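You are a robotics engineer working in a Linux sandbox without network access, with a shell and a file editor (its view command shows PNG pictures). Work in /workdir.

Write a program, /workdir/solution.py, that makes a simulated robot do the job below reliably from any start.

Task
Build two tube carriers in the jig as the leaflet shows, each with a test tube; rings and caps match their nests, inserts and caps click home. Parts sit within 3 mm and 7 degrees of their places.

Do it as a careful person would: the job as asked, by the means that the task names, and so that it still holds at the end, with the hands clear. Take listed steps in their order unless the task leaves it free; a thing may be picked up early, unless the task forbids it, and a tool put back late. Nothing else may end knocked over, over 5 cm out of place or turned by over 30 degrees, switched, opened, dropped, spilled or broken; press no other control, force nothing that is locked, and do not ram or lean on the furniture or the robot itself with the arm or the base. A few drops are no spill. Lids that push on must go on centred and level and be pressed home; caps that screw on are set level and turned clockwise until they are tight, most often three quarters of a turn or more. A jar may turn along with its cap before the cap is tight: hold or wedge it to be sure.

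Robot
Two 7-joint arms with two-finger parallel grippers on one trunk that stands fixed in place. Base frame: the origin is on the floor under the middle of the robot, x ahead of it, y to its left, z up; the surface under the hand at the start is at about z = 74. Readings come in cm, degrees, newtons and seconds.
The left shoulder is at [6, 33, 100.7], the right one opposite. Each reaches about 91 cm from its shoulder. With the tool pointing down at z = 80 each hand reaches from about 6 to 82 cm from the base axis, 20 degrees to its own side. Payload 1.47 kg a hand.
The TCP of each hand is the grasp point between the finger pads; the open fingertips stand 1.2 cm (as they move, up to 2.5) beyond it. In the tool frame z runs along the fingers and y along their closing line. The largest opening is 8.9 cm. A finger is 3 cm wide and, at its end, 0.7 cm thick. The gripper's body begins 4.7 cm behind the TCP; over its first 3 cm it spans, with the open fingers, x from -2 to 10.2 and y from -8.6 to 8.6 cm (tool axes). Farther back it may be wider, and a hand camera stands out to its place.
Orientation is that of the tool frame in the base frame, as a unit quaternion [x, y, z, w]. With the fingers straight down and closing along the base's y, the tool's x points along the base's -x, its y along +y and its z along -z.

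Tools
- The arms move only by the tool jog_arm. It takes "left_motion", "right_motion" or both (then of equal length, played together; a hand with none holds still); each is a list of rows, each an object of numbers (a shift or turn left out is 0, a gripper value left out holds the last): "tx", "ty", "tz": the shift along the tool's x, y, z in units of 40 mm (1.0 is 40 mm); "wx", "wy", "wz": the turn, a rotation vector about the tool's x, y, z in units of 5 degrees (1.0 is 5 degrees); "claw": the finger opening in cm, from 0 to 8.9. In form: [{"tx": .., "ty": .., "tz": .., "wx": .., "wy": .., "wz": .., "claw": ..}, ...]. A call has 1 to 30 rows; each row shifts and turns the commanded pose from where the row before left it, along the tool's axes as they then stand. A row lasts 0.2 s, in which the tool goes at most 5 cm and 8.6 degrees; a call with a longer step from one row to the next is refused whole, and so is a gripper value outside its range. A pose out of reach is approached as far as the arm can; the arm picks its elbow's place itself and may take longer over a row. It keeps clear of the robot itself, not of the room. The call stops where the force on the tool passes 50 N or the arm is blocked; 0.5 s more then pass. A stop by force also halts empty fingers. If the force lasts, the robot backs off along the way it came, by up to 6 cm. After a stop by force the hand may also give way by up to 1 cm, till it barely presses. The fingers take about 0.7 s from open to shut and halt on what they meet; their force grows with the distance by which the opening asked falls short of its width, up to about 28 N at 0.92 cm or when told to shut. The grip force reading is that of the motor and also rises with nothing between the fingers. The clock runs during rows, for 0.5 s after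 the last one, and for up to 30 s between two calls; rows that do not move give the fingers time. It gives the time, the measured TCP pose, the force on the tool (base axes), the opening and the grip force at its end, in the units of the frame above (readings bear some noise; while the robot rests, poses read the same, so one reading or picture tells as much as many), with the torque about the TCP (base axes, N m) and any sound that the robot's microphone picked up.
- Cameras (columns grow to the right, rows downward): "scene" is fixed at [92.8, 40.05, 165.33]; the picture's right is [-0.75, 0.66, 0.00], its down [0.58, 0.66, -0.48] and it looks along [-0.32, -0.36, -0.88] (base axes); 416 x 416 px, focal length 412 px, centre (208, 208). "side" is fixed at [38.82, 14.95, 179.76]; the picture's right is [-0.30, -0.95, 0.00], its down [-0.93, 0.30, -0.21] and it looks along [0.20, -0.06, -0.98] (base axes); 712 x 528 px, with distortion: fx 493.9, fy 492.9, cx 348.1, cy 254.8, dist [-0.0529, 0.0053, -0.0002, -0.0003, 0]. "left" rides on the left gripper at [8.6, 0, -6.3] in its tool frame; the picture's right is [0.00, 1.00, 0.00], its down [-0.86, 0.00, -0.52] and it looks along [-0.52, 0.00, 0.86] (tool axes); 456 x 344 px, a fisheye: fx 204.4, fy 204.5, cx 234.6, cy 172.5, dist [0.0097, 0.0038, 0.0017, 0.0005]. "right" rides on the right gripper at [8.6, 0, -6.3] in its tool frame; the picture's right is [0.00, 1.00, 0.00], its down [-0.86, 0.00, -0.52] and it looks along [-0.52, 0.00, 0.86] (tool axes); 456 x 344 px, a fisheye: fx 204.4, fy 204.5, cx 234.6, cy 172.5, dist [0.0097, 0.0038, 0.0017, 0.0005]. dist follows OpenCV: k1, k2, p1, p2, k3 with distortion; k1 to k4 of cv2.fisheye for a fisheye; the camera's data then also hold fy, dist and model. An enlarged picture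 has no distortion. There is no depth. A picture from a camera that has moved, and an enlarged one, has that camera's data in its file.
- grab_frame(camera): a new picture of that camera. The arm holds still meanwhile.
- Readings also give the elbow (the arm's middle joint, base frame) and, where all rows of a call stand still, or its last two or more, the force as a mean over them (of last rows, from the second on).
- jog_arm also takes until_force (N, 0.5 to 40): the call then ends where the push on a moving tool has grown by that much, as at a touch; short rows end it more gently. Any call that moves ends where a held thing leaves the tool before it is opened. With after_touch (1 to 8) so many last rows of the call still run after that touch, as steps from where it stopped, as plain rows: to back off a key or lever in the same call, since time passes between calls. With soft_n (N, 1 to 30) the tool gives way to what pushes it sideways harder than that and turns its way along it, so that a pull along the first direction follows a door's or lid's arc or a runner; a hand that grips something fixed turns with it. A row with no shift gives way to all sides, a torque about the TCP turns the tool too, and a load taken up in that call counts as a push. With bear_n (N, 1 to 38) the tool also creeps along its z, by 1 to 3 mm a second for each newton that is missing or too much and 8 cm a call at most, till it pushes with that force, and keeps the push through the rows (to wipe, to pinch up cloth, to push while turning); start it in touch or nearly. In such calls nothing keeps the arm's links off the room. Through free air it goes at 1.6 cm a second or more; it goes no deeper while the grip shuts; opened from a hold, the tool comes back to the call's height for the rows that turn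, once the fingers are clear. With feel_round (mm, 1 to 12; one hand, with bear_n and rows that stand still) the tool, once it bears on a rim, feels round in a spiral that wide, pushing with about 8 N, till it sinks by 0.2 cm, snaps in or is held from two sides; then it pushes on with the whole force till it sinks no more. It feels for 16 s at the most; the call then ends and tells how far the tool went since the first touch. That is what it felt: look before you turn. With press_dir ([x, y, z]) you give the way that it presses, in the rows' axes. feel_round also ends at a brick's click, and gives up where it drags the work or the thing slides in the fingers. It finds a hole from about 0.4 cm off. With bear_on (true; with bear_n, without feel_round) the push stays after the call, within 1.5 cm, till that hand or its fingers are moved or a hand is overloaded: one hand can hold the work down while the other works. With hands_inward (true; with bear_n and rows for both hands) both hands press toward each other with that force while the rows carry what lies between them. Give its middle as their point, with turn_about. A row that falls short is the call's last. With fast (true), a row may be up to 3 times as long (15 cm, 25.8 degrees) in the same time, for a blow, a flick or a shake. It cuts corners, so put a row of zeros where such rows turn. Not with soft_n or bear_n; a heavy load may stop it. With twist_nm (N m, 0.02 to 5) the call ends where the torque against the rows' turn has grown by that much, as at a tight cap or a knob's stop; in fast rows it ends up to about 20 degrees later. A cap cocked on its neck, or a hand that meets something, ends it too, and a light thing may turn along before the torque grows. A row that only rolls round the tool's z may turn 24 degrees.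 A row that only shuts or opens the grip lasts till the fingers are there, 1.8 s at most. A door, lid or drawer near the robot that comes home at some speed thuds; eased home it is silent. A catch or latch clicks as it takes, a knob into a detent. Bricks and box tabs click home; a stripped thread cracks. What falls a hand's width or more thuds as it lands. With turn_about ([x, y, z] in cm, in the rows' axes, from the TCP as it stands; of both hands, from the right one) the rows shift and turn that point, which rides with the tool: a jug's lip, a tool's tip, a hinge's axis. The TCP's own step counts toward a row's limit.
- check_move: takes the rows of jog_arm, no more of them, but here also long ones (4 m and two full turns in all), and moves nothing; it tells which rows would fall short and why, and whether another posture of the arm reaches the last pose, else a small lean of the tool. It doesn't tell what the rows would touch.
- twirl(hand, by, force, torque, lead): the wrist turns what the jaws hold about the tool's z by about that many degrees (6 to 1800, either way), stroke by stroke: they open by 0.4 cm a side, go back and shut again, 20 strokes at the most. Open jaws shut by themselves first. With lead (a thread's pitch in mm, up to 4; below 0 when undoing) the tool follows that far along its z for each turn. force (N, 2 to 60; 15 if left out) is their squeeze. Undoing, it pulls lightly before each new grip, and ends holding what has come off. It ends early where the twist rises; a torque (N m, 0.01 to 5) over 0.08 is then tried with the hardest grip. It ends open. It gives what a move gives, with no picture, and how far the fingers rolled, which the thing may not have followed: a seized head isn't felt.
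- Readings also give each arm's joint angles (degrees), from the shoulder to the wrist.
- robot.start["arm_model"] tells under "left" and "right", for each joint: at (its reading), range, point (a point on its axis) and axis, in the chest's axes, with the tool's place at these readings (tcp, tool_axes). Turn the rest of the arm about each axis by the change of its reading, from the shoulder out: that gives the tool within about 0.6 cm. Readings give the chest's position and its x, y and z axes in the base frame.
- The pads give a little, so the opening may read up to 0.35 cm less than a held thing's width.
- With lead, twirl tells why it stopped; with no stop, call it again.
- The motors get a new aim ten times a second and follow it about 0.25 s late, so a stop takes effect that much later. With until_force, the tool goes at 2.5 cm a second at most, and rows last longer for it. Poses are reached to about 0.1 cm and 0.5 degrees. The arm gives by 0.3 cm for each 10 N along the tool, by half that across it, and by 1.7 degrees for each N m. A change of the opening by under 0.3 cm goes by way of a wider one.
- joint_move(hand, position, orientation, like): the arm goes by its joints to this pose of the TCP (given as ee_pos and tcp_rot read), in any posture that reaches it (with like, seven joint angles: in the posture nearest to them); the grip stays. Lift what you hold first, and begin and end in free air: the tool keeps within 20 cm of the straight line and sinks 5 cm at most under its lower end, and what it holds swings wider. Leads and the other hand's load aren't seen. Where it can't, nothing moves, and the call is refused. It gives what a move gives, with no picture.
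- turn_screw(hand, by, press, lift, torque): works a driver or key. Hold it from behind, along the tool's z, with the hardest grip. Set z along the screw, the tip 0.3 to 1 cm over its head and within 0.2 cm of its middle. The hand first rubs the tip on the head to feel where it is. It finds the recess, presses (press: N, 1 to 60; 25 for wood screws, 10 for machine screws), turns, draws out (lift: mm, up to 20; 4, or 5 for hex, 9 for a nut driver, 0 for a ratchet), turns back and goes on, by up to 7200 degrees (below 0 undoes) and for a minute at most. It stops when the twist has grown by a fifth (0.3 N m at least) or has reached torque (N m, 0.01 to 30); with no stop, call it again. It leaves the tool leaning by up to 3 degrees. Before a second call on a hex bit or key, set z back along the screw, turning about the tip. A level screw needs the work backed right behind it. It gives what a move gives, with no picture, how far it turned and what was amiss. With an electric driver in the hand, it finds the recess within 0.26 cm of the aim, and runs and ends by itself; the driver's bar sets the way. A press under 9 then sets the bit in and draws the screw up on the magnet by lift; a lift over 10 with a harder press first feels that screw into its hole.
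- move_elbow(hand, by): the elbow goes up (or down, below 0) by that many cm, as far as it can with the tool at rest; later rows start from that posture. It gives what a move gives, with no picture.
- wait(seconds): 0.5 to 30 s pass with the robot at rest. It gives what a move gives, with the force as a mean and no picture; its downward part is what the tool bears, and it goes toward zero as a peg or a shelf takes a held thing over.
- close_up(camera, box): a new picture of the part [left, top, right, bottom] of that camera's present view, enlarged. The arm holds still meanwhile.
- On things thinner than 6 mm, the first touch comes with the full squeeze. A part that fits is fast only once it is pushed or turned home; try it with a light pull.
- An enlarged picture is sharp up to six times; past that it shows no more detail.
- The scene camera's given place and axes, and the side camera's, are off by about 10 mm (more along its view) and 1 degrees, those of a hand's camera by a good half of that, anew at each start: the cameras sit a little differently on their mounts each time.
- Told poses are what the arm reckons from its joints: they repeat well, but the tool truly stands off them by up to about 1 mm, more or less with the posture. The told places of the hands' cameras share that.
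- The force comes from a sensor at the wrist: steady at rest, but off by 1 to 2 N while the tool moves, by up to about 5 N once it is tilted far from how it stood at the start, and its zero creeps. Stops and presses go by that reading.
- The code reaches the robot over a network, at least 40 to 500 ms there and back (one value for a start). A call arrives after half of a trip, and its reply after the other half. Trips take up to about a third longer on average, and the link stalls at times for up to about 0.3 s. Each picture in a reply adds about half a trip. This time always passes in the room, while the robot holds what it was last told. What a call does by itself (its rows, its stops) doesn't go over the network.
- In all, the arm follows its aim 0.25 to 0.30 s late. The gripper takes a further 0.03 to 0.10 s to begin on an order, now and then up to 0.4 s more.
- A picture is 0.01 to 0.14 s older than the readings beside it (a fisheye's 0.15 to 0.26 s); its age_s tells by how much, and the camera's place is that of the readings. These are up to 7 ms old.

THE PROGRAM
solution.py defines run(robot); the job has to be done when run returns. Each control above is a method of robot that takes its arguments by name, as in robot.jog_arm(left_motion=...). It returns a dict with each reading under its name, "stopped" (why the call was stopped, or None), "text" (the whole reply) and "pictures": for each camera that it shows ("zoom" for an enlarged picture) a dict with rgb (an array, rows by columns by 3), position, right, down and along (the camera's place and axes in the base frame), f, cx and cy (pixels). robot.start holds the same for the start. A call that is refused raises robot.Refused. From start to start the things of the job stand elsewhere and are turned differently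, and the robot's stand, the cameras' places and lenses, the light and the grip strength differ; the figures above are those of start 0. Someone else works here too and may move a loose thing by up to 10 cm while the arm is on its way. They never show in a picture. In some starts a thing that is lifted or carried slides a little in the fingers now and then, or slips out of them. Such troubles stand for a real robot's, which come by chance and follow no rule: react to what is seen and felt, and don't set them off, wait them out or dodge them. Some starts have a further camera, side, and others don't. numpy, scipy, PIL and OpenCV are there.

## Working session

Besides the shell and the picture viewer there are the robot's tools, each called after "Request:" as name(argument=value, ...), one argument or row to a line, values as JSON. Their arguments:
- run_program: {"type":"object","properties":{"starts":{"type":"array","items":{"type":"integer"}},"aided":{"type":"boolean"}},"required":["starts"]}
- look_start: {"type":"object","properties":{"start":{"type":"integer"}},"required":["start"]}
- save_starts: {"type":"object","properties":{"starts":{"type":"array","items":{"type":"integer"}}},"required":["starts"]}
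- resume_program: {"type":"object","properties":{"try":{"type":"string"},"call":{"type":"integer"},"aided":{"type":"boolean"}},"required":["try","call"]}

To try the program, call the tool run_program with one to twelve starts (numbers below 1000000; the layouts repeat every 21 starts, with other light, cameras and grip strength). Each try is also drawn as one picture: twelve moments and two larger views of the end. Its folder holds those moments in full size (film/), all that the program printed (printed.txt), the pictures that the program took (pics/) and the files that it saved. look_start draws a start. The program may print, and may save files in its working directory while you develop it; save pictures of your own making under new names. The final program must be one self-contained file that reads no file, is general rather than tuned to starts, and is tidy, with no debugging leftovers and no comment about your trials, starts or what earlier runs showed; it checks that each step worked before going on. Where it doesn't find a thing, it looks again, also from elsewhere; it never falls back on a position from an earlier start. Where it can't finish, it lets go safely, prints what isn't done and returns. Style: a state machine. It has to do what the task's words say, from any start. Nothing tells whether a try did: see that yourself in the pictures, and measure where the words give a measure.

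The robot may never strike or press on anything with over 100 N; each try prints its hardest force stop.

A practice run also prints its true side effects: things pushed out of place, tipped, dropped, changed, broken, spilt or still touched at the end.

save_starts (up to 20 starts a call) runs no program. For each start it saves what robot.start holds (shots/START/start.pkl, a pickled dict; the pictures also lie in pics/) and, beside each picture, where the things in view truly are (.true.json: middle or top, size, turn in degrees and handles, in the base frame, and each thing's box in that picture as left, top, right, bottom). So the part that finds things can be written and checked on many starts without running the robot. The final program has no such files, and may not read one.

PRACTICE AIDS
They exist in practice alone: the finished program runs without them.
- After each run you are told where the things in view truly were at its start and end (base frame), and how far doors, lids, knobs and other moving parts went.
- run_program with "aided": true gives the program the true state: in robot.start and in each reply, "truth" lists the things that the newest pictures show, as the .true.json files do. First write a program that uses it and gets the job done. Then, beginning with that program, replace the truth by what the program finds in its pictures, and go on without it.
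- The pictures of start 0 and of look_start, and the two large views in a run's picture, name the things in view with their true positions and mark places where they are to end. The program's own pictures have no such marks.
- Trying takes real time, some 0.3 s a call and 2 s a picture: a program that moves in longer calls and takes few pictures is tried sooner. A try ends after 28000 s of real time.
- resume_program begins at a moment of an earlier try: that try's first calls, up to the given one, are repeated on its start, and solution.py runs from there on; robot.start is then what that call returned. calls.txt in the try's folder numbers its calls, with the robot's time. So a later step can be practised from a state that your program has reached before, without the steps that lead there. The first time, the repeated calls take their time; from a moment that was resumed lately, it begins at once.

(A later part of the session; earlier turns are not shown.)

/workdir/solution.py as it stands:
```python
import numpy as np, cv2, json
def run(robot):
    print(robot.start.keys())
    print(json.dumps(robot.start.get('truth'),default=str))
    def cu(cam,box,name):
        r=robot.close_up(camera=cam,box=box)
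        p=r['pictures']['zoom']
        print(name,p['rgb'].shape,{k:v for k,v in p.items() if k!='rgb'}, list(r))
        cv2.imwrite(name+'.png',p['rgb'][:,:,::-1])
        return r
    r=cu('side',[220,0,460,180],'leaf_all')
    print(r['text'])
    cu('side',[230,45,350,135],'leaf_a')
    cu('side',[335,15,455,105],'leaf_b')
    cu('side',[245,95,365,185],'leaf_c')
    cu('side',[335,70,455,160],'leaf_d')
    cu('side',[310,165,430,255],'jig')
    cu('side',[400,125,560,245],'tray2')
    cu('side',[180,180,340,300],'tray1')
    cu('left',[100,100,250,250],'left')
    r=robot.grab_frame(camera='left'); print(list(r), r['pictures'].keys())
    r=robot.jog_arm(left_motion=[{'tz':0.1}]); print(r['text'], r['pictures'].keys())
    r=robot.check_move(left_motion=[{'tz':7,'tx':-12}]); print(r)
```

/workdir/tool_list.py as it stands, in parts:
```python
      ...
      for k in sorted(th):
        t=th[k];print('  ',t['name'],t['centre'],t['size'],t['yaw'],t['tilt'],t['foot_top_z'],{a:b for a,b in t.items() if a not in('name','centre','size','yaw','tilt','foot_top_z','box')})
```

Request:
run_program(
  starts=[0],
)

```text
start 0: the program ran to its end; ended at 8 s after 12 calls; force stops 0; side effects: none; picture: runs/003_start0/film.png
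truly, at the start (base frame, cm): carrier jig middle [67.5, 2.0, 75.0], turned -90.0 degrees; carrier foot middle [62.3, 32.7, 75.3], turned -180.0 degrees; ballast ring middle [89.6, 29.2, 74.4], turned -130.0 degrees; carrier body middle [76.3, -1.2, 75.8], turned -107.0 degrees; marker ring middle [47.2, -22.2, 74.5], turned 130.0 degrees; empty test tube middle [67.2, -15.4, 78.2], turned 46.0 degrees; carrier foot middle [73.9, 25.1, 75.3], turned 32.0 degrees; ballast ring middle [78.1, 38.0, 74.4], turned 129.0 degrees; carrier body middle [50.2, 6.9, 75.8], turned -86.0 degrees; marker ring middle [47.4, 14.5, 74.5], turned 24.0 degrees; empty test tube middle [77.8, -26.0, 77.8], turned -105.0 degrees; carrier insert middle [65.2, -37.0, 75.8], turned -108.0 degrees; test tube cap middle [62.8, -21.1, 75.2], turned 91.0 degrees; carrier insert middle [56.8, -27.1, 75.8], turned -130.0 degrees; test tube cap middle [72.7, -8.7, 74.8], turned 156.0 degrees; ring and tube tray middle [67.5, -20.5, 75.4], turned -90.0 degrees
truly, at the end (base frame, cm): carrier jig middle [67.5, 2.0, 75.0], turned -90.0 degrees; carrier foot middle [62.3, 32.7, 75.3], turned -180.0 degrees; ballast ring middle [89.6, 29.2, 74.4], turned -130.0 degrees; carrier body middle [76.3, -1.2, 75.8], turned -107.0 degrees; marker ring middle [47.2, -22.2, 74.5], turned 130.0 degrees; empty test tube middle [67.2, -15.4, 78.2], turned 46.0 degrees; carrier foot middle [73.9, 25.1, 75.3], turned 32.0 degrees; ballast ring middle [78.1, 38.0, 74.4], turned 129.0 degrees; carrier body middle [50.2, 6.9, 75.8], turned -86.0 degrees; marker ring middle [47.4, 14.5, 74.5], turned 24.0 degrees; empty test tube middle [77.8, -26.0, 77.8], turned -105.0 degrees; carrier insert middle [65.2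, -37.0, 75.8], turned -108.0 degrees; test tube cap middle [62.8, -21.1, 75.2], turned 91.0 degrees; carrier insert middle [56.8, -27.1, 75.8], turned -130.0 degrees; test tube cap middle [72.7, -8.7, 74.8], turned 156.0 degrees; ring and tube tray middle [67.5, -20.5, 75.4], turned -90.0 degrees
'position': array([ 38.82,  14.95, 179.76]), 'right': array([-0.3034, -0.9529,  0.    ]), 'down': array([-0.9315,  0.2966, -0.2105]), 'along': array([ 0.2006, -0.0639, -0.9776]), 'f': 2872.2, 'cx': 228.0, 'cy': 524.8, 'age_s': 0.039} ['stopped', 'text', '5.82 times; it has an f, cx and cy of its own', 'pictures']
tray2 (526, 712, 3) {'position': array([ 38.82,  14.95, 179.76]), 'right': array([-0.3034, -0.9529,  0.    ]), 'down': array([-0.9315,  0.2966, -0.2105]), 'along': array([ 0.2006, -0.0639, -0.9776]), 'f': 2129.8, 'cx': -219.3, 'cy': 568.3, 'age_s': 0.046} ['stopped', 'text', '4.31 times; it has an f, cx and cy of its own', 'pictures']
tray1 (526, 712, 3) {'position': array([ 38.82,  14.95, 179.76]), 'right': array([-0.3034, -0.9529,  0.    ]), 'down': array([-0.9315,  0.2966, -0.2105]), 'along': array([ 0.2006, -0.0639, -0.9776]), 'f': 2146.8, 'cx': 741.4, 'cy': 327.8, 'age_s': 0.051} ['stopped', 'text', '4.35 times; it has an f, cx and cy of its own', 'pictures']
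left (456, 456, 3) {'position': array([ 32.99,  20.42, 111.95]), 'right': array([-1.7e-03,  1.0e+00, -4.0e-04]), 'down': array([0.8546, 0.0017, 0.5192]), 'along': array([ 5.192e-01,  6.000e-04, -8.546e-01]), 'f': 504.4, 'cx': 413.3, 'cy': 219.3, 'age_s': 0.203} ['stopped', 'text', '2.47 times; it has an f, cx and cy of its own', 'pictures']
['stopped', 'text', 'taken', 'pictures'] dict_keys(['left'])
t: 7.2
left_ee_pos: [41.61, 20.49, 105.2]
left_tcp_rot: [-0.002, 1.0, 0.0, 0.001]
left_contact_force: [0.0, 0.1, 0.1]
left_torque: [-0.01, 0.01, 0.0]
left_width: 8.89
left_gripper_force: 0.2
left_joint angles: [37.9, -20.7, -15.5, 122.8, -5.6, 77.1, -155.2]
left_elbow: [2.4, 37.59, 129.89]
right_ee_pos: [42.97, -17.17, 103.74]
right_tcp_rot: [-0.001, 1.0, 0.0, 0.0]
right_contact_force: [0.0, 0.2, 0.0]
right_torque: [-0.03, -0.01, 0.0]
right_width: 8.89
right_gripper_force: 0.1
right_joint angles: [82.4, -24.9, -49.4, 120.1, -19.1, 77.4, -140.0]
right_elbow: [8.7, -42.69, 128.7]
left joints allow a turn about the tool's z of: [20.0, -360.0]
chest position: [0.0, -0.01, 100.7]
chest axes: [[1.0, 0.0, 0.0], [0.0, 1.0, 0.0], [0.0, 0.0, 1.0]] dict_keys([])
{'stopped': None, 'text': 'left hand would fall short: row 1 (row 1: the arm is stretched; short by 14.8 cm and 0.0 degrees; no clear posture reaches the last pose from here)', 'left hand would fall short': 'row 1 (row 1: the arm is stretched; short by 14.8 cm and 0.0 degrees; no clear posture reaches the last pose from here)', 'pictures': {}}
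```

```bash
cd /workdir; ls . runs/003_start0 runs/003_start0/pics; cat runs/003_start0/printed.txt | head -30; cat runs/003_start0/calls.txt
```

```text
.:
pics
runs
shots
solution.py
start0
tool_list.py
v

runs/003_start0:
calls.txt
film
film.png
jig.png
leaf_a.png
leaf_all.png
leaf_b.png
leaf_c.png
leaf_d.png
left.png
pics
printed.txt
solution.py
tray1.png
tray2.png

runs/003_start0/pics:
000_left.json
000_left.png
000_right.json
000_right.png
000_scene.json
000_scene.png
000_side.json
000_side.png
001_zoom.json
001_zoom.png
002_zoom.json
002_zoom.png
003_zoom.json
003_zoom.png
004_zoom.json
004_zoom.png
005_zoom.json
005_zoom.png
006_zoom.json
006_zoom.png
007_zoom.json
007_zoom.png
008_zoom.json
008_zoom.png
009_zoom.json
009_zoom.png
011_left.json
011_left.png
dict_keys(['stopped', 'text', 't', 'left_ee_pos', 'left_tcp_rot', 'left_contact_force', 'left_torque', 'left_width', 'left_gripper_force', 'left_joint angles', 'left_elbow', 'right_ee_pos', 'right_tcp_rot', 'right_contact_force', 'right_torque', 'right_width', 'right_gripper_force', 'right_joint angles', 'right_elbow', 'chest position', 'chest axes', 'pictures', 'arm_model'])
null
leaf_all (526, 712, 3) {'position': array([ 38.82,  14.95, 179.76]), 'right': array([-0.3034, -0.9529,  0.    ]), 'down': array([-0.9315,  0.2966, -0.2105]), 'along': array([ 0.2006, -0.0639, -0.9776]), 'f': 1406.0, 'cx': 379.3, 'cy': 739.4, 'age_s': 0.048} ['stopped', 'text', '2.85 times; it has an f, cx and cy of its own', 'pictures']
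2.85 times; it has an f, cx and cy of its own
leaf_a (526, 712, 3) {'position': array([ 38.82,  14.95, 179.76]), 'right': array([-0.3034, -0.9529,  0.    ]), 'down': array([-0.9315,  0.2966, -0.2105]), 'along': array([ 0.2006, -0.0639, -0.9776]), 'f': 2812.2, 'cx': 690.7, 'cy': 1211.3, 'age_s': 0.038} ['stopped', 'text', '5.69 times; it has an f, cx and cy of its own', 'pictures']
leaf_b (526, 712, 3) {'position': array([ 38.82,  14.95, 179.76]), 'right': array([-0.3034, -0.9529,  0.    ]), 'down': array([-0.9315,  0.2966, -0.2105]), 'along': array([ 0.2006, -0.0639, -0.9776]), 'f': 2790.9, 'cx': 86.7, 'cy': 1377.9, 'age_s': 0.046} ['stopped', 'text', '5.65 times; it has an f, cx and cy of its own', 'pictures']
leaf_c (526, 712, 3) {'position': array([ 38.82,  14.95, 179.76]), 'right': array([-0.3034, -0.9529,  0.    ]), 'down': array([-0.9315,  0.2966, -0.2105]), 'along': array([ 0.2006, -0.0639, -0.9776]), 'f': 2844.6, 'cx': 606.0, 'cy': 928.9, 'age_s': 0.04} ['stopped', 'text', '5.76 times; it has an f, cx and cy of its own', 'pictures']
leaf_d (526, 712, 3) {'position': array([ 38.82,  14.95, 179.76]), 'right': array([-0.3034, -0.9529,  0.    ]), 'down': array([-0.9315,  0.2966, -0.2105]), 'along': array([ 0.2006, -0.0639, -0.9776]), 'f': 2831.0, 'cx': 84.1, 'cy': 1071.5, 'age_s': 0.051} ['stopped', 'text', '5.73 times; it has an f, cx and cy of its own', 'pictures']
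jig (526, 712, 3) {'position': array([ 38.82,  14.95, 179.76]), 'right': array([-0.3034, -0.9529,  0.    ]), 'down': array([-0.9315,  0.2966, -0.2105]), 'along': array([ 0.2006, -0.0639, -0.9776]), 'f': 2872.2, 'cx': 228.0, 'cy': 524.8, 'age_s': 0.039} ['stopped', 'text', '5.82 times; it has an f, cx and cy of its own', 'pictures']
tray2 (526, 712, 3) {'position': array([ 38.82,  14.95, 179.76]), 'right': array([-0.3034, -0.9529,  0.    ]), 'down': array([-0.9315,  0.2966, -0.2105]), 'along': array([ 0.2006, -0.0639, -0.9776]), 'f': 2129.8, 'cx': -219.3, 'cy': 568.3, 'age_s': 0.046} ['stopped', 'text', '4.31 times; it has an f, cx and cy of its own', 'pictures']
tray1 (526, 712, 3) {'position': array([ 38.82,  14.95, 179.76]), 'right': array([-0.3034, -0.9529,  0.    ]), 'down': array([-0.9315,  0.2966, -0.2105]), 'along': array([ 0.2006, -0.0639, -0.9776]), 'f': 2146.8, 'cx': 741.4, 'cy': 327.8, 'age_s': 0.051} ['stopped', 'text', '4.35 times; it has an f, cx and cy of its own', 'pictures']
left (456, 456, 3) {'position': array([ 32.99,  20.42, 111.95]), 'right': array([-1.7e-03,  1.0e+00, -4.0e-04]), 'down': array([0.8546, 0.0017, 0.5192]), 'along': array([ 5.192e-01,  6.000e-04, -8.546e-01]), 'f': 504.4, 'cx': 413.3, 'cy': 219.3, 'age_s': 0.203} ['stopped', 'text', '2.47 times; it has an f, cx and cy of its own', 'pictures']
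['stopped', 'text', 'taken', 'pictures'] dict_keys(['left'])
t: 7.2
left_ee_pos: [41.61, 20.49, 105.2]
left_tcp_rot: [-0.002, 1.0, 0.0, 0.001]
left_contact_force: [0.0, 0.1, 0.1]
left_torque: [-0.01, 0.01, 0.0]
left_width: 8.89
left_gripper_force: 0.2
left_joint angles: [37.9, -20.7, -15.5, 122.8, -5.6, 77.1, -155.2]
left_elbow: [2.4, 37.59, 129.89]
right_ee_pos: [42.97, -17.17, 103.74]
right_tcp_rot: [-0.001, 1.0, 0.0, 0.0]
right_contact_force: [0.0, 0.2, 0.0]
right_torque: [-0.03, -0.01, 0.0]
right_width: 8.89
right_gripper_force: 0.1
right_joint angles: [82.4, -24.9, -49.4, 120.1, -19.1, 77.4, -140.0]
right_elbow: [8.7, -42.69, 128.7]
1 0.2 s close_up
2 0.9 s close_up
3 1.5 s close_up
4 2.2 s close_up
5 2.8 s close_up
6 3.4 s close_up
7 4.0 s close_up
8 4.7 s close_up
9 5.3 s close_up
10 5.9 s grab_frame
11 7.2 s jog_arm
12 7.6 s check_move
```

View /workdir/runs/003_start0/leaf_all.png

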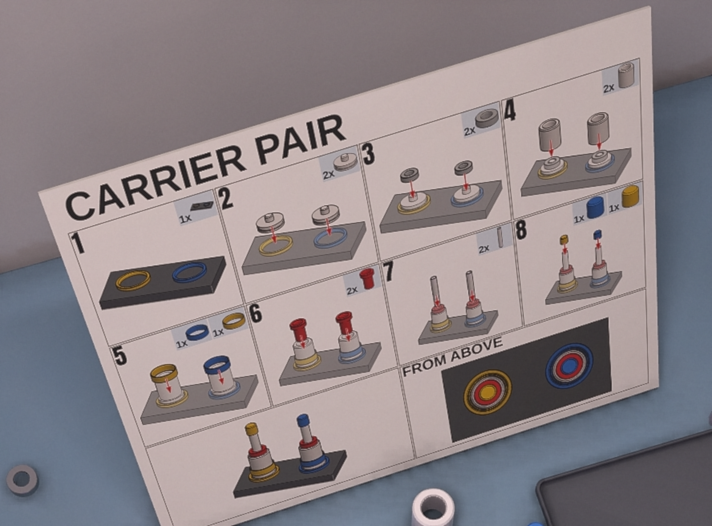

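```bash
cd /workdir; python3 -c "
import cv2,numpy as np
r=lambda n:cv2.imread('runs/003_start0/'+n+'.png')
cv2.imwrite('v/a.png',np.vstack([np.hstack([r('leaf_a'),r('leaf_b')]),np.hstack([r('leaf_c'),r('leaf_d')])]))
cv2.imwrite('v/b.png',np.vstack([np.hstack([r('jig'),r('tray2')]),np.hstack([r('tray1'),cv2.resize(r('left'),(712,526))])]))
"
```

```text
(no output)
```

View /workdir/v/a.png

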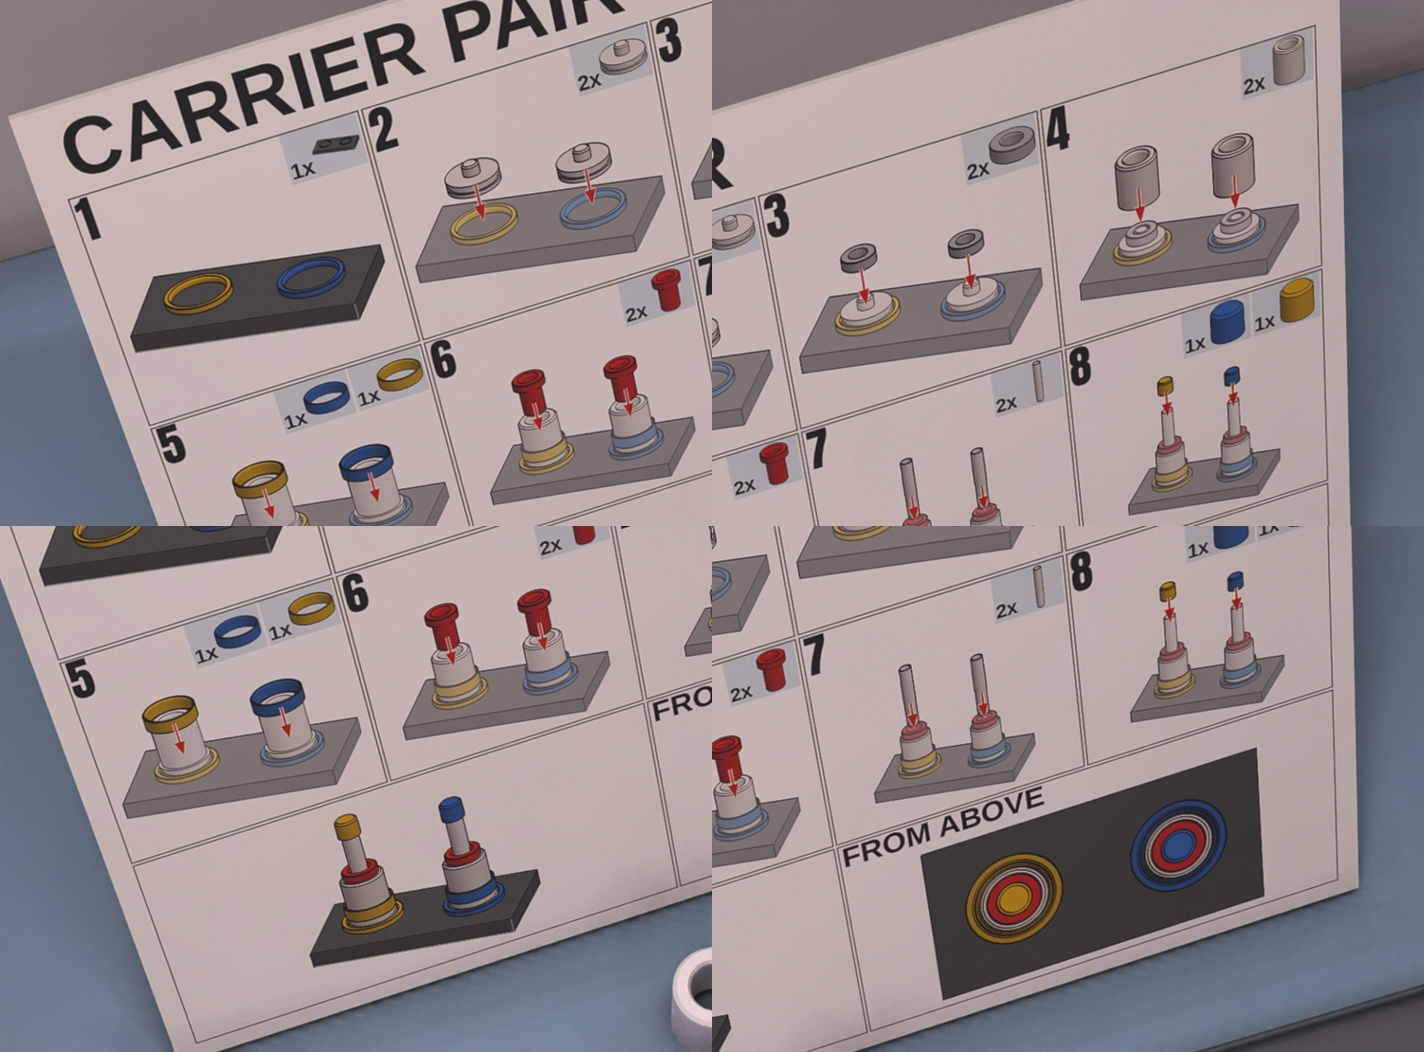

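View /workdir/v/b.png

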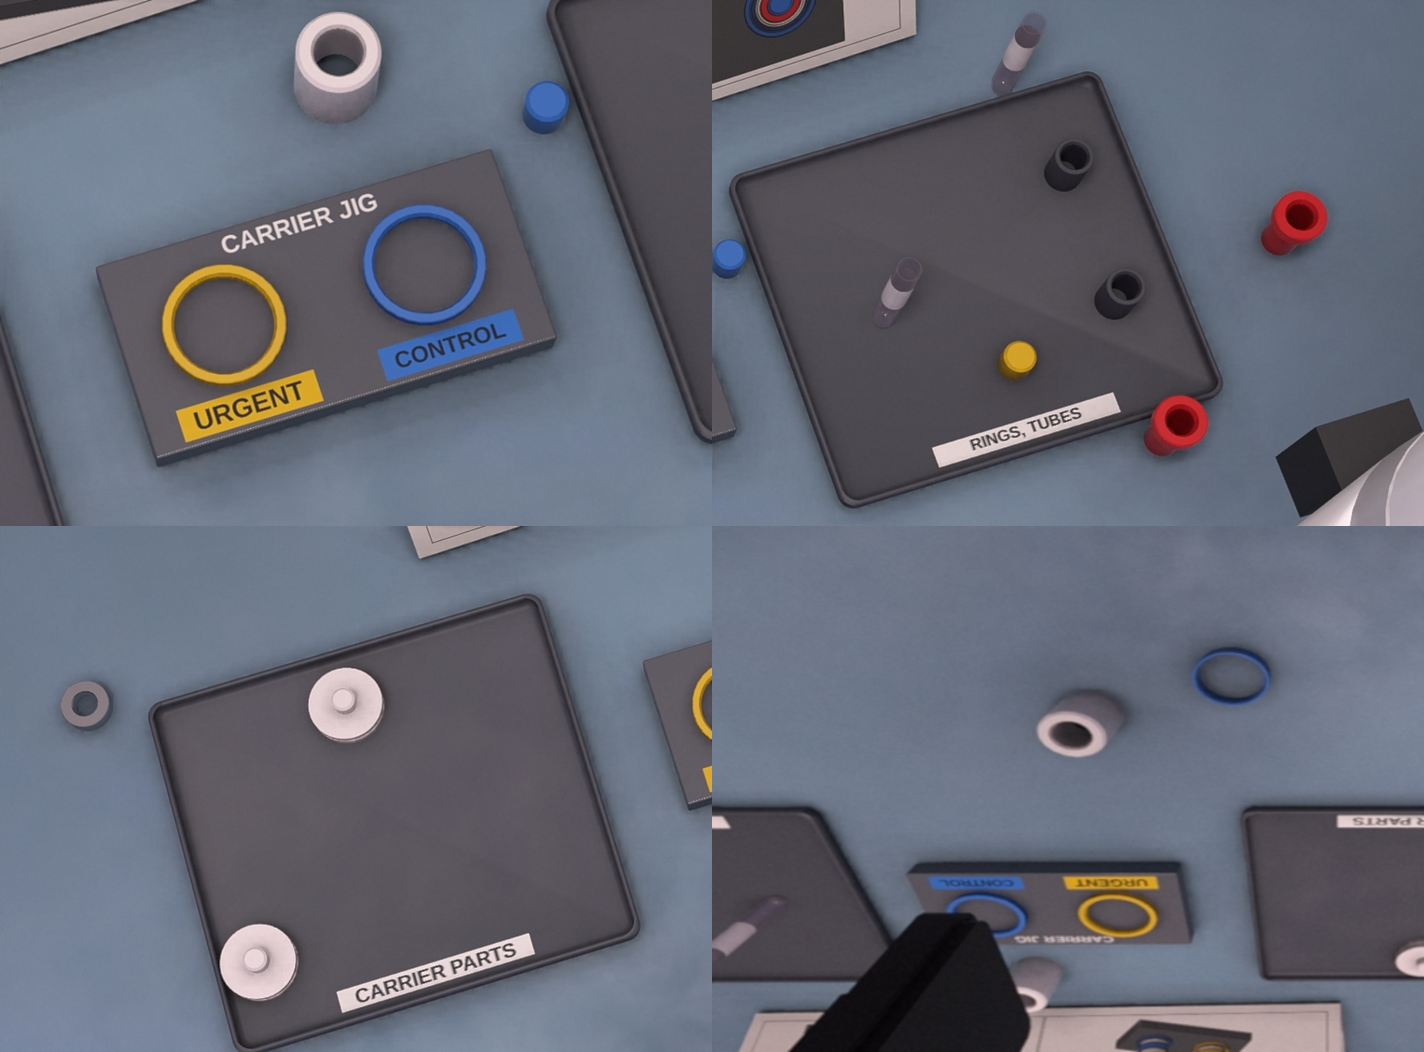

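```bash
cd /workdir
cat > truth.py <<'E'
import json,glob,pickle,numpy as np
def truth(s):
    th={}
    for f in sorted(glob.glob(f'/workdir/shots/{s%21}/pics/*.true.json')):
        for t in json.load(open(f))['things']:
            th[(t['name'],tuple(t['centre']))]=t
    return [th[k] for k in sorted(th)]
E
python3 - <<'E'
from truth import *
import cv2
tiles=[]
col={'ballast ring':(120,120,120),'carrier body':(255,255,255),'carrier foot':(200,255,200),'carrier insert':(0,0,255),'empty test tube':(255,0,255),'marker ring':(0,255,255),'test tube cap':(255,160,0)}
for s in range(20):
    T=truth(s); im=np.full((270,400,3),40,np.uint8)
    P=lambda x,y:(int(200-y*3.2),int(330-x*3.2))
    for sh in(33,-33): cv2.circle(im,P(6,sh),int(72*3.2),(0,90,0),1)
    far=[];jig=None
    parts=[t for t in T if t['name'] in col]
    for t in T:
        x,y,z=t['centre']
        if t['name'] in col:
            cv2.circle(im,P(x,y),max(2,int(t['size'][0]*1.6)),col[t['name']],-1)
            d=min(np.hypot(x-6,y-33),np.hypot(x-6,y+33))
            if d>71: far.append((t['name'].split()[-1] if 'ring' not in t['name'] else t['name'].split()[0],x,y,round(d)))
        else:
            a=np.radians(t['yaw']);R=np.array([[np.cos(a),-np.sin(a)],[np.sin(a),np.cos(a)]])
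            c=[P(*(np.array([x,y])+R@(np.array(k)*t['size'][:2])/2)) for k in((1,1),(1,-1),(-1,-1),(-1,1))]
            cv2.polylines(im,[np.array(c)],True,(200,200,200))
            if 'jig' in t['name']: jig=(x,y,t['yaw'])
    gaps=sorted(round(np.hypot(a['centre'][0]-b['centre'][0],a['centre'][1]-b['centre'][1])-a['size'][0]/2-b['size'][0]/2,1) for i,a in enumerate(parts) for b in parts[:i])
    print(s,len(parts),'jig',jig,'tilts',set(t['tilt'] for t in T),'far',far,'gaps',[float(g) for g in gaps[:3]],'z',sorted(set(t['foot_top_z'][0] for t in parts)))
    cv2.putText(im,str(s),(5,20),0,0.7,(255,255,255));tiles.append(im)
cv2.imwrite('v/a.png',np.vstack([np.hstack(tiles[i*4:i*4+4]) for i in range(5)]))
E
```

```text
0 14 jig (67.5, 2.0, -90.0) tilts {0} far [('ballast', 78.1, 38.0, 72), ('ballast', 89.6, 29.2, 84), ('body', 76.3, -1.2, 77), ('tube', 77.8, -26.0, 72)] gaps [4.5, 5.7, 5.8] z [74.0, 74.4]
1 14 jig (50.2, 11.4, 2.0) tilts {0} far [('ballast', 87.0, 38.5, 81), ('insert', 81.0, -23.2, 76), ('tube', 72.3, 0.7, 74)] gaps [3.5, 4.7, 4.7] z [74.0, 74.4]
2 14 jig (61.7, -3.4, 120.0) tilts {0} far [] gaps [2.4, 3.3, 3.7] z [74.0, 74.4]
3 14 jig (57.5, 2.0, -90.0) tilts {0} far [] gaps [4.5, 5.7, 5.7] z [74.0, 74.4]
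4 14 jig (57.5, -3.0, -90.0) tilts {0} far [('cap', 81.9, -30.2, 76)] gaps [1.8, 1.9, 3.6] z [74.0, 74.4]
5 14 jig (67.5, 2.0, -90.0) tilts {0} far [('foot', 76.4, 22.3, 71), ('insert', 75.5, -0.1, 77), ('insert', 78.4, 7.8, 77)] gaps [3.6, 3.9, 4.3] z [74.0, 74.4]
6 14 jig (59.4, -2.5, -101.0) tilts {0} far [] gaps [3.4, 4.2, 5.0] z [74.0, 74.4]
7 14 jig (57.5, -13.0, -90.0) tilts {0} far [('body', 76.6, 16.0, 73), ('insert', 77.5, -39.1, 72)] gaps [4.4, 4.6, 4.9] z [74.0, 74.4]
8 14 jig (64.5, -0.6, 40.0) tilts {0} far [('body', 83.5, 39.5, 78), ('body', 88.9, 27.4, 83), ('marker', 81.4, -37.0, 76)] gaps [3.0, 3.7, 7.0] z [74.0, 74.4]
9 14 jig (57.5, -13.0, -90.0) tilts {0} far [] gaps [3.1, 3.1, 3.8] z [74.0, 74.4]
10 14 jig (62.5, -8.0, -90.0) tilts {0} far [('body', 83.6, 21.1, 79)] gaps [4.0, 4.2, 4.6] z [74.0, 74.4]
11 14 jig (67.5, 2.0, -90.0) tilts {0} far [('ballast', 76.7, -3.0, 77), ('body', 84.5, 35.3, 79), ('tube', 90.1, -30.2, 84)] gaps [3.6, 7.1, 7.2] z [74.0, 74.4]
12 14 jig (49.4, 1.5, -9.0) tilts {0} far [] gaps [3.3, 3.8, 5.5] z [74.0, 74.4]
13 14 jig (57.5, -8.0, -90.0) tilts {0} far [] gaps [2.0, 2.8, 2.9] z [74.0, 74.4]
14 14 jig (66.3, -10.4, 96.0) tilts {0} far [('body', 80.2, 36.4, 74), ('marker', 77.5, -43.0, 72)] gaps [2.6, 2.7, 3.1] z [74.0, 74.4]
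15 14 jig (52.3, -6.1, -177.0) tilts {0, 90} far [] gaps [3.8, 4.2, 4.8] z [73.7, 74.0, 74.4]
16 14 jig (54.7, -3.4, 57.0) tilts {0} far [] gaps [3.1, 4.5, 5.4] z [74.0, 74.4]
17 14 jig (66.5, 0.6, -88.0) tilts {0} far [('marker', 85.2, -25.5, 80)] gaps [2.4, 3.9, 4.6] z [74.0, 74.4]
18 14 jig (62.5, -3.0, -90.0) tilts {0} far [('foot', 71.3, 3.5, 72), ('marker', 73.4, -8.0, 72), ('cap', 72.8, -2.9, 73)] gaps [2.3, 2.9, 3.8] z [74.0, 74.4]
19 14 jig (57.5, -3.0, -90.0) tilts {0} far [('tube', 81.7, -31.3, 76)] gaps [4.1, 5.9, 9.4] z [74.0, 74.4]
```

View /workdir/v/a.png

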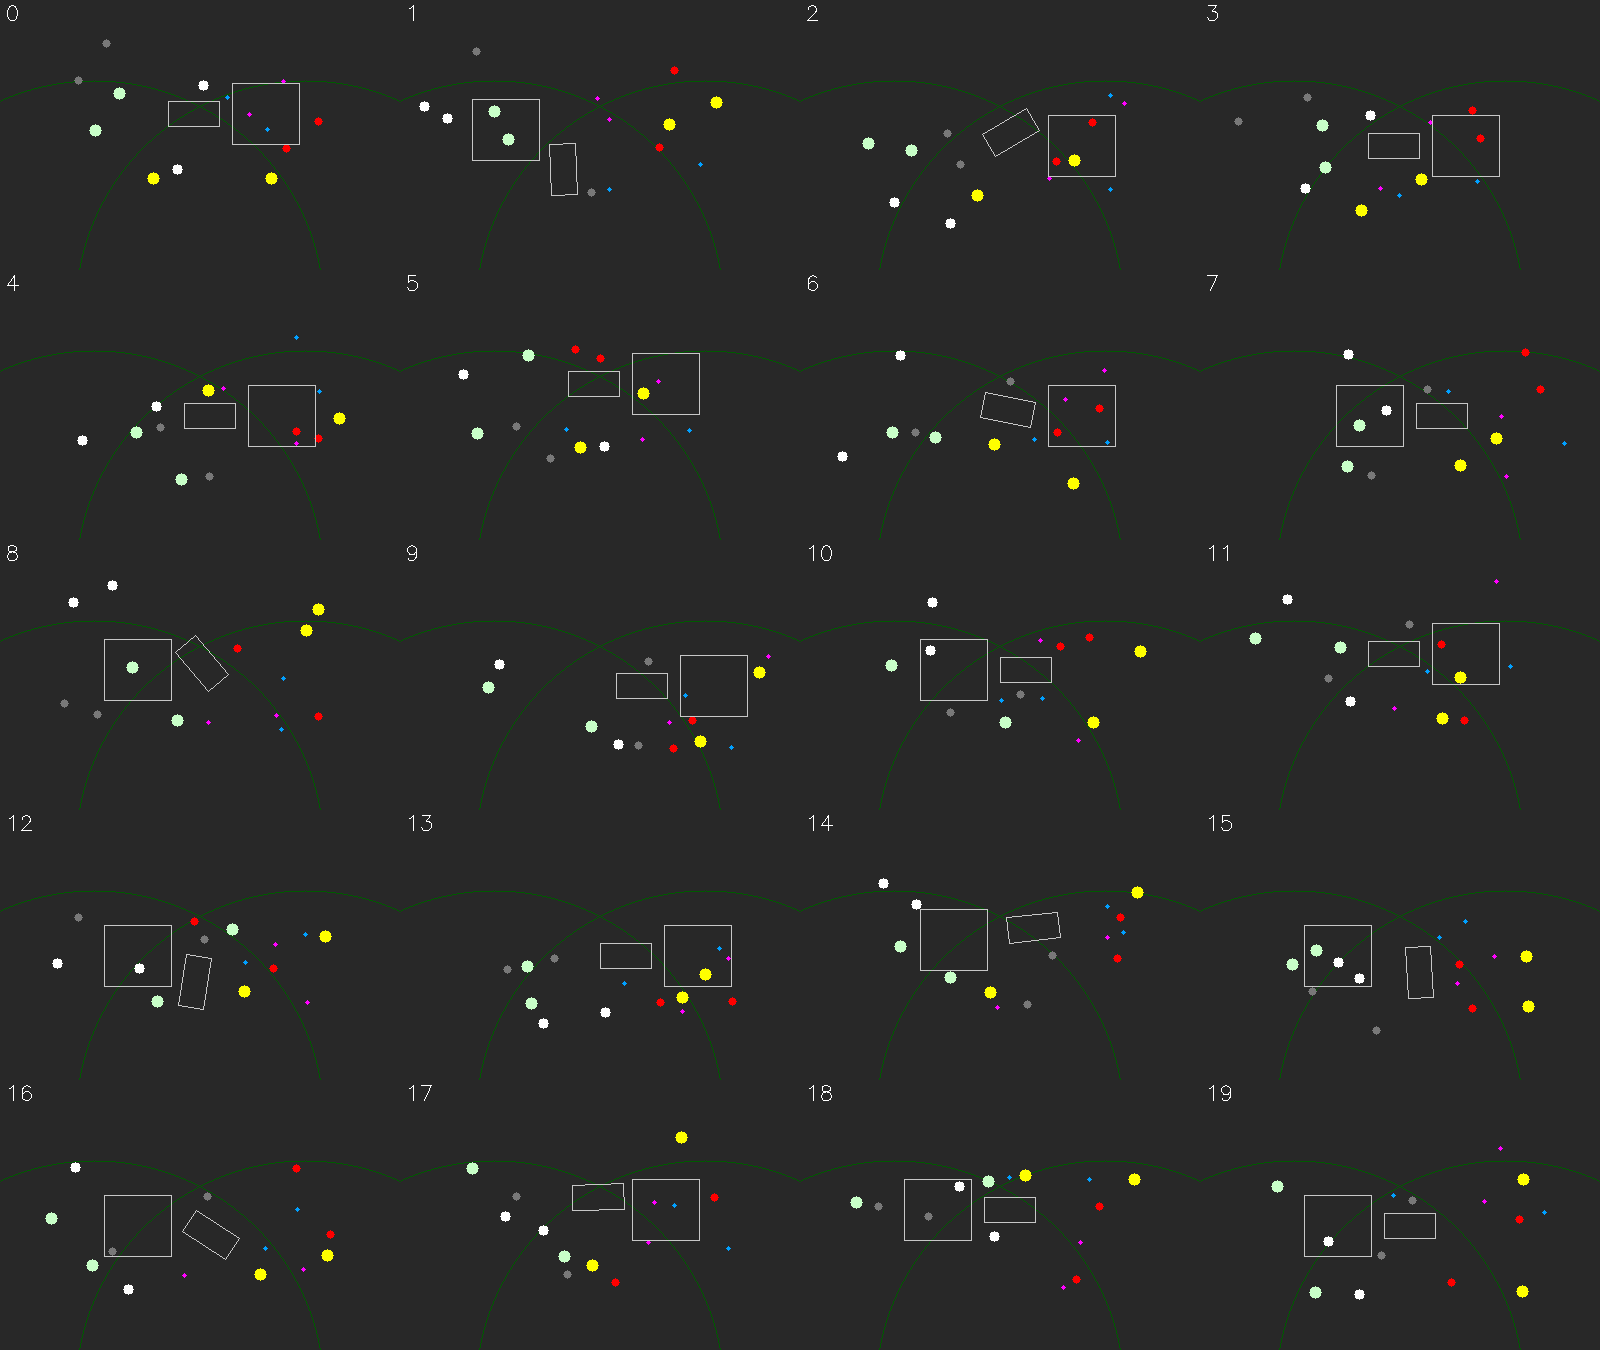

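```bash
cd /workdir; python3 - <<'E'
from truth import *
import cv2
for t in truth(15):
    if t['tilt'] or 'tube' in t['name']: print(t)
ims=[cv2.resize(cv2.imread(f'shots/{s}/pics/000_side.png'),(712,528)) for s in (15,11,8,18)]
cv2.imwrite('v/a.png',np.vstack([np.hstack(ims[:2]),np.hstack(ims[2:])]))
for s in range(20):
    d=pickle.load(open(f'shots/{s}/start.pkl','rb'))
    p=d['pictures']
    if s%3==0: print(s,[(k,p[k]['rgb'].shape[:2],p[k]['f'],p[k]['cx'],p[k]['cy']) for k in p], p['left']['dist'], np.round(p['side']['position']))
E
```

```text
{'name': 'empty test tube', 'centre': [48.9, -18.1, 78.2], 'size': [1.3, 1.3, 7.5], 'yaw': 41.0, 'tilt': 0, 'foot_top_z': [74.4, 81.9], 'box': [435, 229, 448, 248]}
{'name': 'empty test tube', 'centre': [57.4, -29.6, 78.2], 'size': [1.3, 1.3, 7.5], 'yaw': 76.0, 'tilt': 0, 'foot_top_z': [74.4, 81.9], 'box': [460, 156, 474, 179]}
{'name': 'test tube cap', 'centre': [63.2, -12.2, 74.8], 'size': [1.8, 1.8, 1.6], 'yaw': 0.0, 'tilt': 90, 'foot_top_z': [73.7, 75.9], 'box': [361, 192, 373, 204]}
{'name': 'test tube cap', 'centre': [68.4, -20.5, 74.8], 'size': [1.8, 1.8, 1.6], 'yaw': 62.0, 'tilt': 0, 'foot_top_z': [74.0, 75.5], 'box': [384, 148, 393, 159]}
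0 [('scene', (416, 416), 412.4, 208.0, 208.0), ('right', (344, 456), 204.4, 234.6, 172.5), ('left', (344, 456), 204.4, 234.6, 172.5), ('side', (528, 712), 493.9, 348.1, 254.8)] [0.0097 0.0038 0.0017 0.0005] [ 39.  15. 180.]
3 [('scene', (416, 416), 571.5, 208.0, 208.0), ('right', (344, 456), 204.4, 234.6, 172.5), ('left', (344, 456), 204.4, 234.6, 172.5), ('side', (528, 712), 692.7, 348.1, 254.8)] [0.0097 0.0038 0.0017 0.0005] [ 29.  -5. 180.]
6 [('scene', (416, 416), 368.9, 208.0, 208.0), ('right', (344, 456), 204.4, 234.6, 172.5), ('left', (344, 456), 204.4, 234.6, 172.5), ('side', (528, 712), 501.2, 348.1, 254.8)] [0.0097 0.0038 0.0017 0.0005] [ 11.  -4. 179.]
9 [('scene', (416, 416), 395.5, 208.0, 208.0), ('right', (344, 456), 204.4, 234.6, 172.5), ('left', (344, 456), 204.4, 234.6, 172.5), ('side', (528, 712), 623.7, 348.1, 254.8)] [0.0097 0.0038 0.0017 0.0005] [ 20.  57. 197.]
12 [('scene', (416, 416), 484.8, 208.0, 208.0), ('right', (344, 456), 204.4, 234.6, 172.5), ('left', (344, 456), 204.4, 234.6, 172.5), ('side', (528, 712), 589.9, 348.1, 254.8)] [0.0097 0.0038 0.0017 0.0005] [ 86.   1. 178.]
15 [('scene', (416, 416), 402.8, 208.0, 208.0), ('right', (344, 456), 204.4, 234.6, 172.5), ('left', (344, 456), 204.4, 234.6, 172.5), ('side', (528, 712), 595.8, 348.1, 254.8)] [0.0097 0.0038 0.0017 0.0005] [ 32.  11. 176.]
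18 [('scene', (416, 416), 420.3, 208.0, 208.0), ('right', (344, 456), 204.4, 234.6, 172.5), ('left', (344, 456), 204.4, 234.6, 172.5), ('side', (528, 712), 418.9, 348.1, 254.8)] [0.0097 0.0038 0.0017 0.0005] [ 38.  30. 180.]
```

View /workdir/v/a.png

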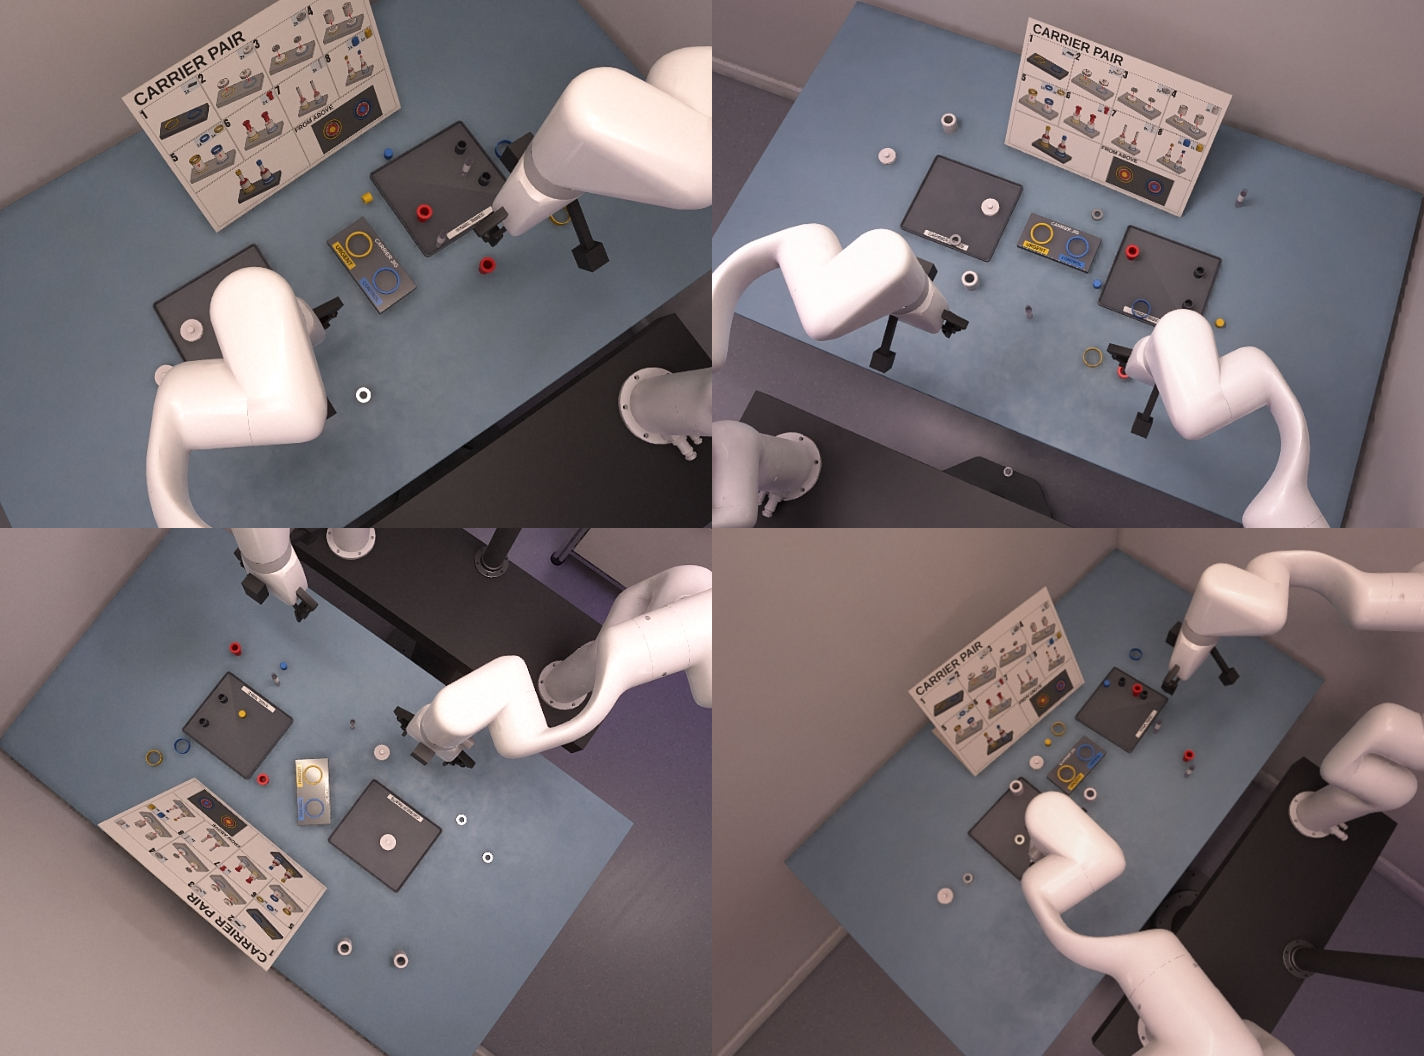

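```bash
cd /workdir; cat > lib0.py <<'E'
import numpy as np, cv2, json, pickle
from scipy.spatial.transform import Rotation as Rot
Z=np.array([0,0,1.])
def tool_axes(heading,tilt):
    h=np.array([np.cos(np.radians(heading)),np.sin(np.radians(heading)),0]);t=np.radians(tilt)
    z=np.sin(t)*h-np.cos(t)*Z; x=-np.cos(t)*h-np.sin(t)*Z
    return np.column_stack([x,np.cross(z,x),z])
class Bot:
    def __init__(s,robot):
        s.r=robot; s.st=robot.start; s.log=[]
        s.ht={'left':[0.,0.],'right':[0.,0.]}
    def pose(s,h): return np.array(s.st[h+'_ee_pos']),Rot.from_quat(s.st[h+'_tcp_rot']).as_matrix()
    def jog(s,h,rows,**k):
        s.st=s.r.jog_arm(**{h+'_motion':rows},**k)
        if s.st['stopped']: print('STOP',s.st['stopped'])
        return s.st
    def go(s,h,p,heading=None,tilt=None,claw=None,step=4.,**k):
        p0,R0=s.pose(h); p=np.array(p,float); h0,t0=s.ht[h]
        heading=h0 if heading is None else heading; tilt=t0 if tilt is None else tilt
        n=int(max(np.linalg.norm(p-p0)/step,np.hypot(heading-h0,tilt-t0)/7.5))+1
        rows=[];pp,RR=p0,R0
        for i in range(1,n+1):
            f=i/n;q=p0+(p-p0)*f;R=tool_axes(h0+(heading-h0)*f,t0+(tilt-t0)*f)
            t=RR.T@(q-pp)/4;w=np.degrees(Rot.from_matrix(RR.T@R).as_rotvec())/5
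            rows.append(dict(zip(('tx','ty','tz','wx','wy','wz'),map(float,[*t,*w]))));pp,RR=q,R
        if claw is not None: rows[0]['claw']=claw
        for i in range(0,n,30): s.jog(h,rows[i:i+30],**k)
        s.ht[h]=[heading,tilt]
        q,R=s.pose(h)
        e=np.degrees(Rot.from_matrix(R.T@tool_axes(heading,tilt)).magnitude())
        print('go',h,p.round(2),heading,tilt,'err',(q-p).round(2),round(e,2),s.st[h+'_joint angles'],'w',s.st[h+'_width'],'F',s.st[h+'_contact_force'])
    def claw(s,h,w): 
        s.jog(h,[{'claw':w}]); print('claw',w,s.st[h+'_width'],s.st[h+'_gripper_force'])
    def shot(s,cam,name,box=None):
        r=s.r.grab_frame(camera=cam) if box is None else s.r.close_up(camera=cam,box=[float(b) for b in box])
        p=dict(r['pictures'][cam if box is None else 'zoom'])
        p['state']={k:v for k,v in s.st.items() if k not in('pictures','text','arm_model')}; p['cam']=cam; p['truth']=r.get('truth')
        pickle.dump(p,open(name+'.pkl','wb')); cv2.imwrite(name+'.png',p['rgb'][:,:,::-1]); return p
    def zoom_at(s,h,P,name,half=40):
        p,R=s.pose(h); c=R.T@(np.array(P)-p)-np.array([8.6,0,-6.3])
        v=np.array([c[1],c@[-0.856,0,-0.517],c@[-0.517,0,0.856]]); r=np.hypot(v[0],v[1]); th=np.arctan2(r,v[2])
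        u=np.array([234.6,172.5])+204.4*th*(1+0.0097*th*th)*v[:2]/r
        return s.shot(h,name,[max(0,u[0]-half),max(0,u[1]-half),min(455,u[0]+half),min(343,u[1]+half)])
E
cat > e1.py <<'E'
def run(robot):
    b=Bot(robot)
    b.go('left',[45,15,100],90,0)
    b.go('left',[45,15,95],180,0)
    b.go('right',[45,-20,108],25,0)
    print(robot.check_move(right_motion=[{'wz':-13}])['text'])
    b.go('left',[45,15,95],90,0)
    b.go('right',[25,-5,112],0,59)
    b.go('left',[52,0,100],90,0)
    b.shot('right','g0')
    b.shot('right','g0z',[130,60,340,270])
    b.shot('scene','s0')
    b.go('left',[52,0,100],180,0)
    b.shot('right','g1')
    for w in (8.9,5,3.5,1.5,0):
        b.claw('left',w)
        b.zoom_at('right',[52,0,103],'g1_%s'%w,60)
    b.shot('left','own0')
    b.claw('left',2.5)
    b.shot('left','own1')
    b.go('left',[52,0,100],90,0)
    b.zoom_at('right',[52,0,103],'g2',60)
    b.go('right',[35,-25,108],0,0)
    b.go('left',[42,30,90],180,0)
    for w in (8.9,7,5,4,3,2,1,0):
        b.claw('left',w)
        b.go('left',[42,30,77.2])
        b.go('left',[42,30,74.5],step=0.1,until_force=3)
        r=robot.wait(seconds=0.5); b.st=r; print('TOUCH',w,r['left_width'],r['left_ee_pos'],r['left_contact_force'])
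        b.go('left',[42,30,78])
E
cat lib0.py e1.py > solution.py
```

```text
(no output)
```

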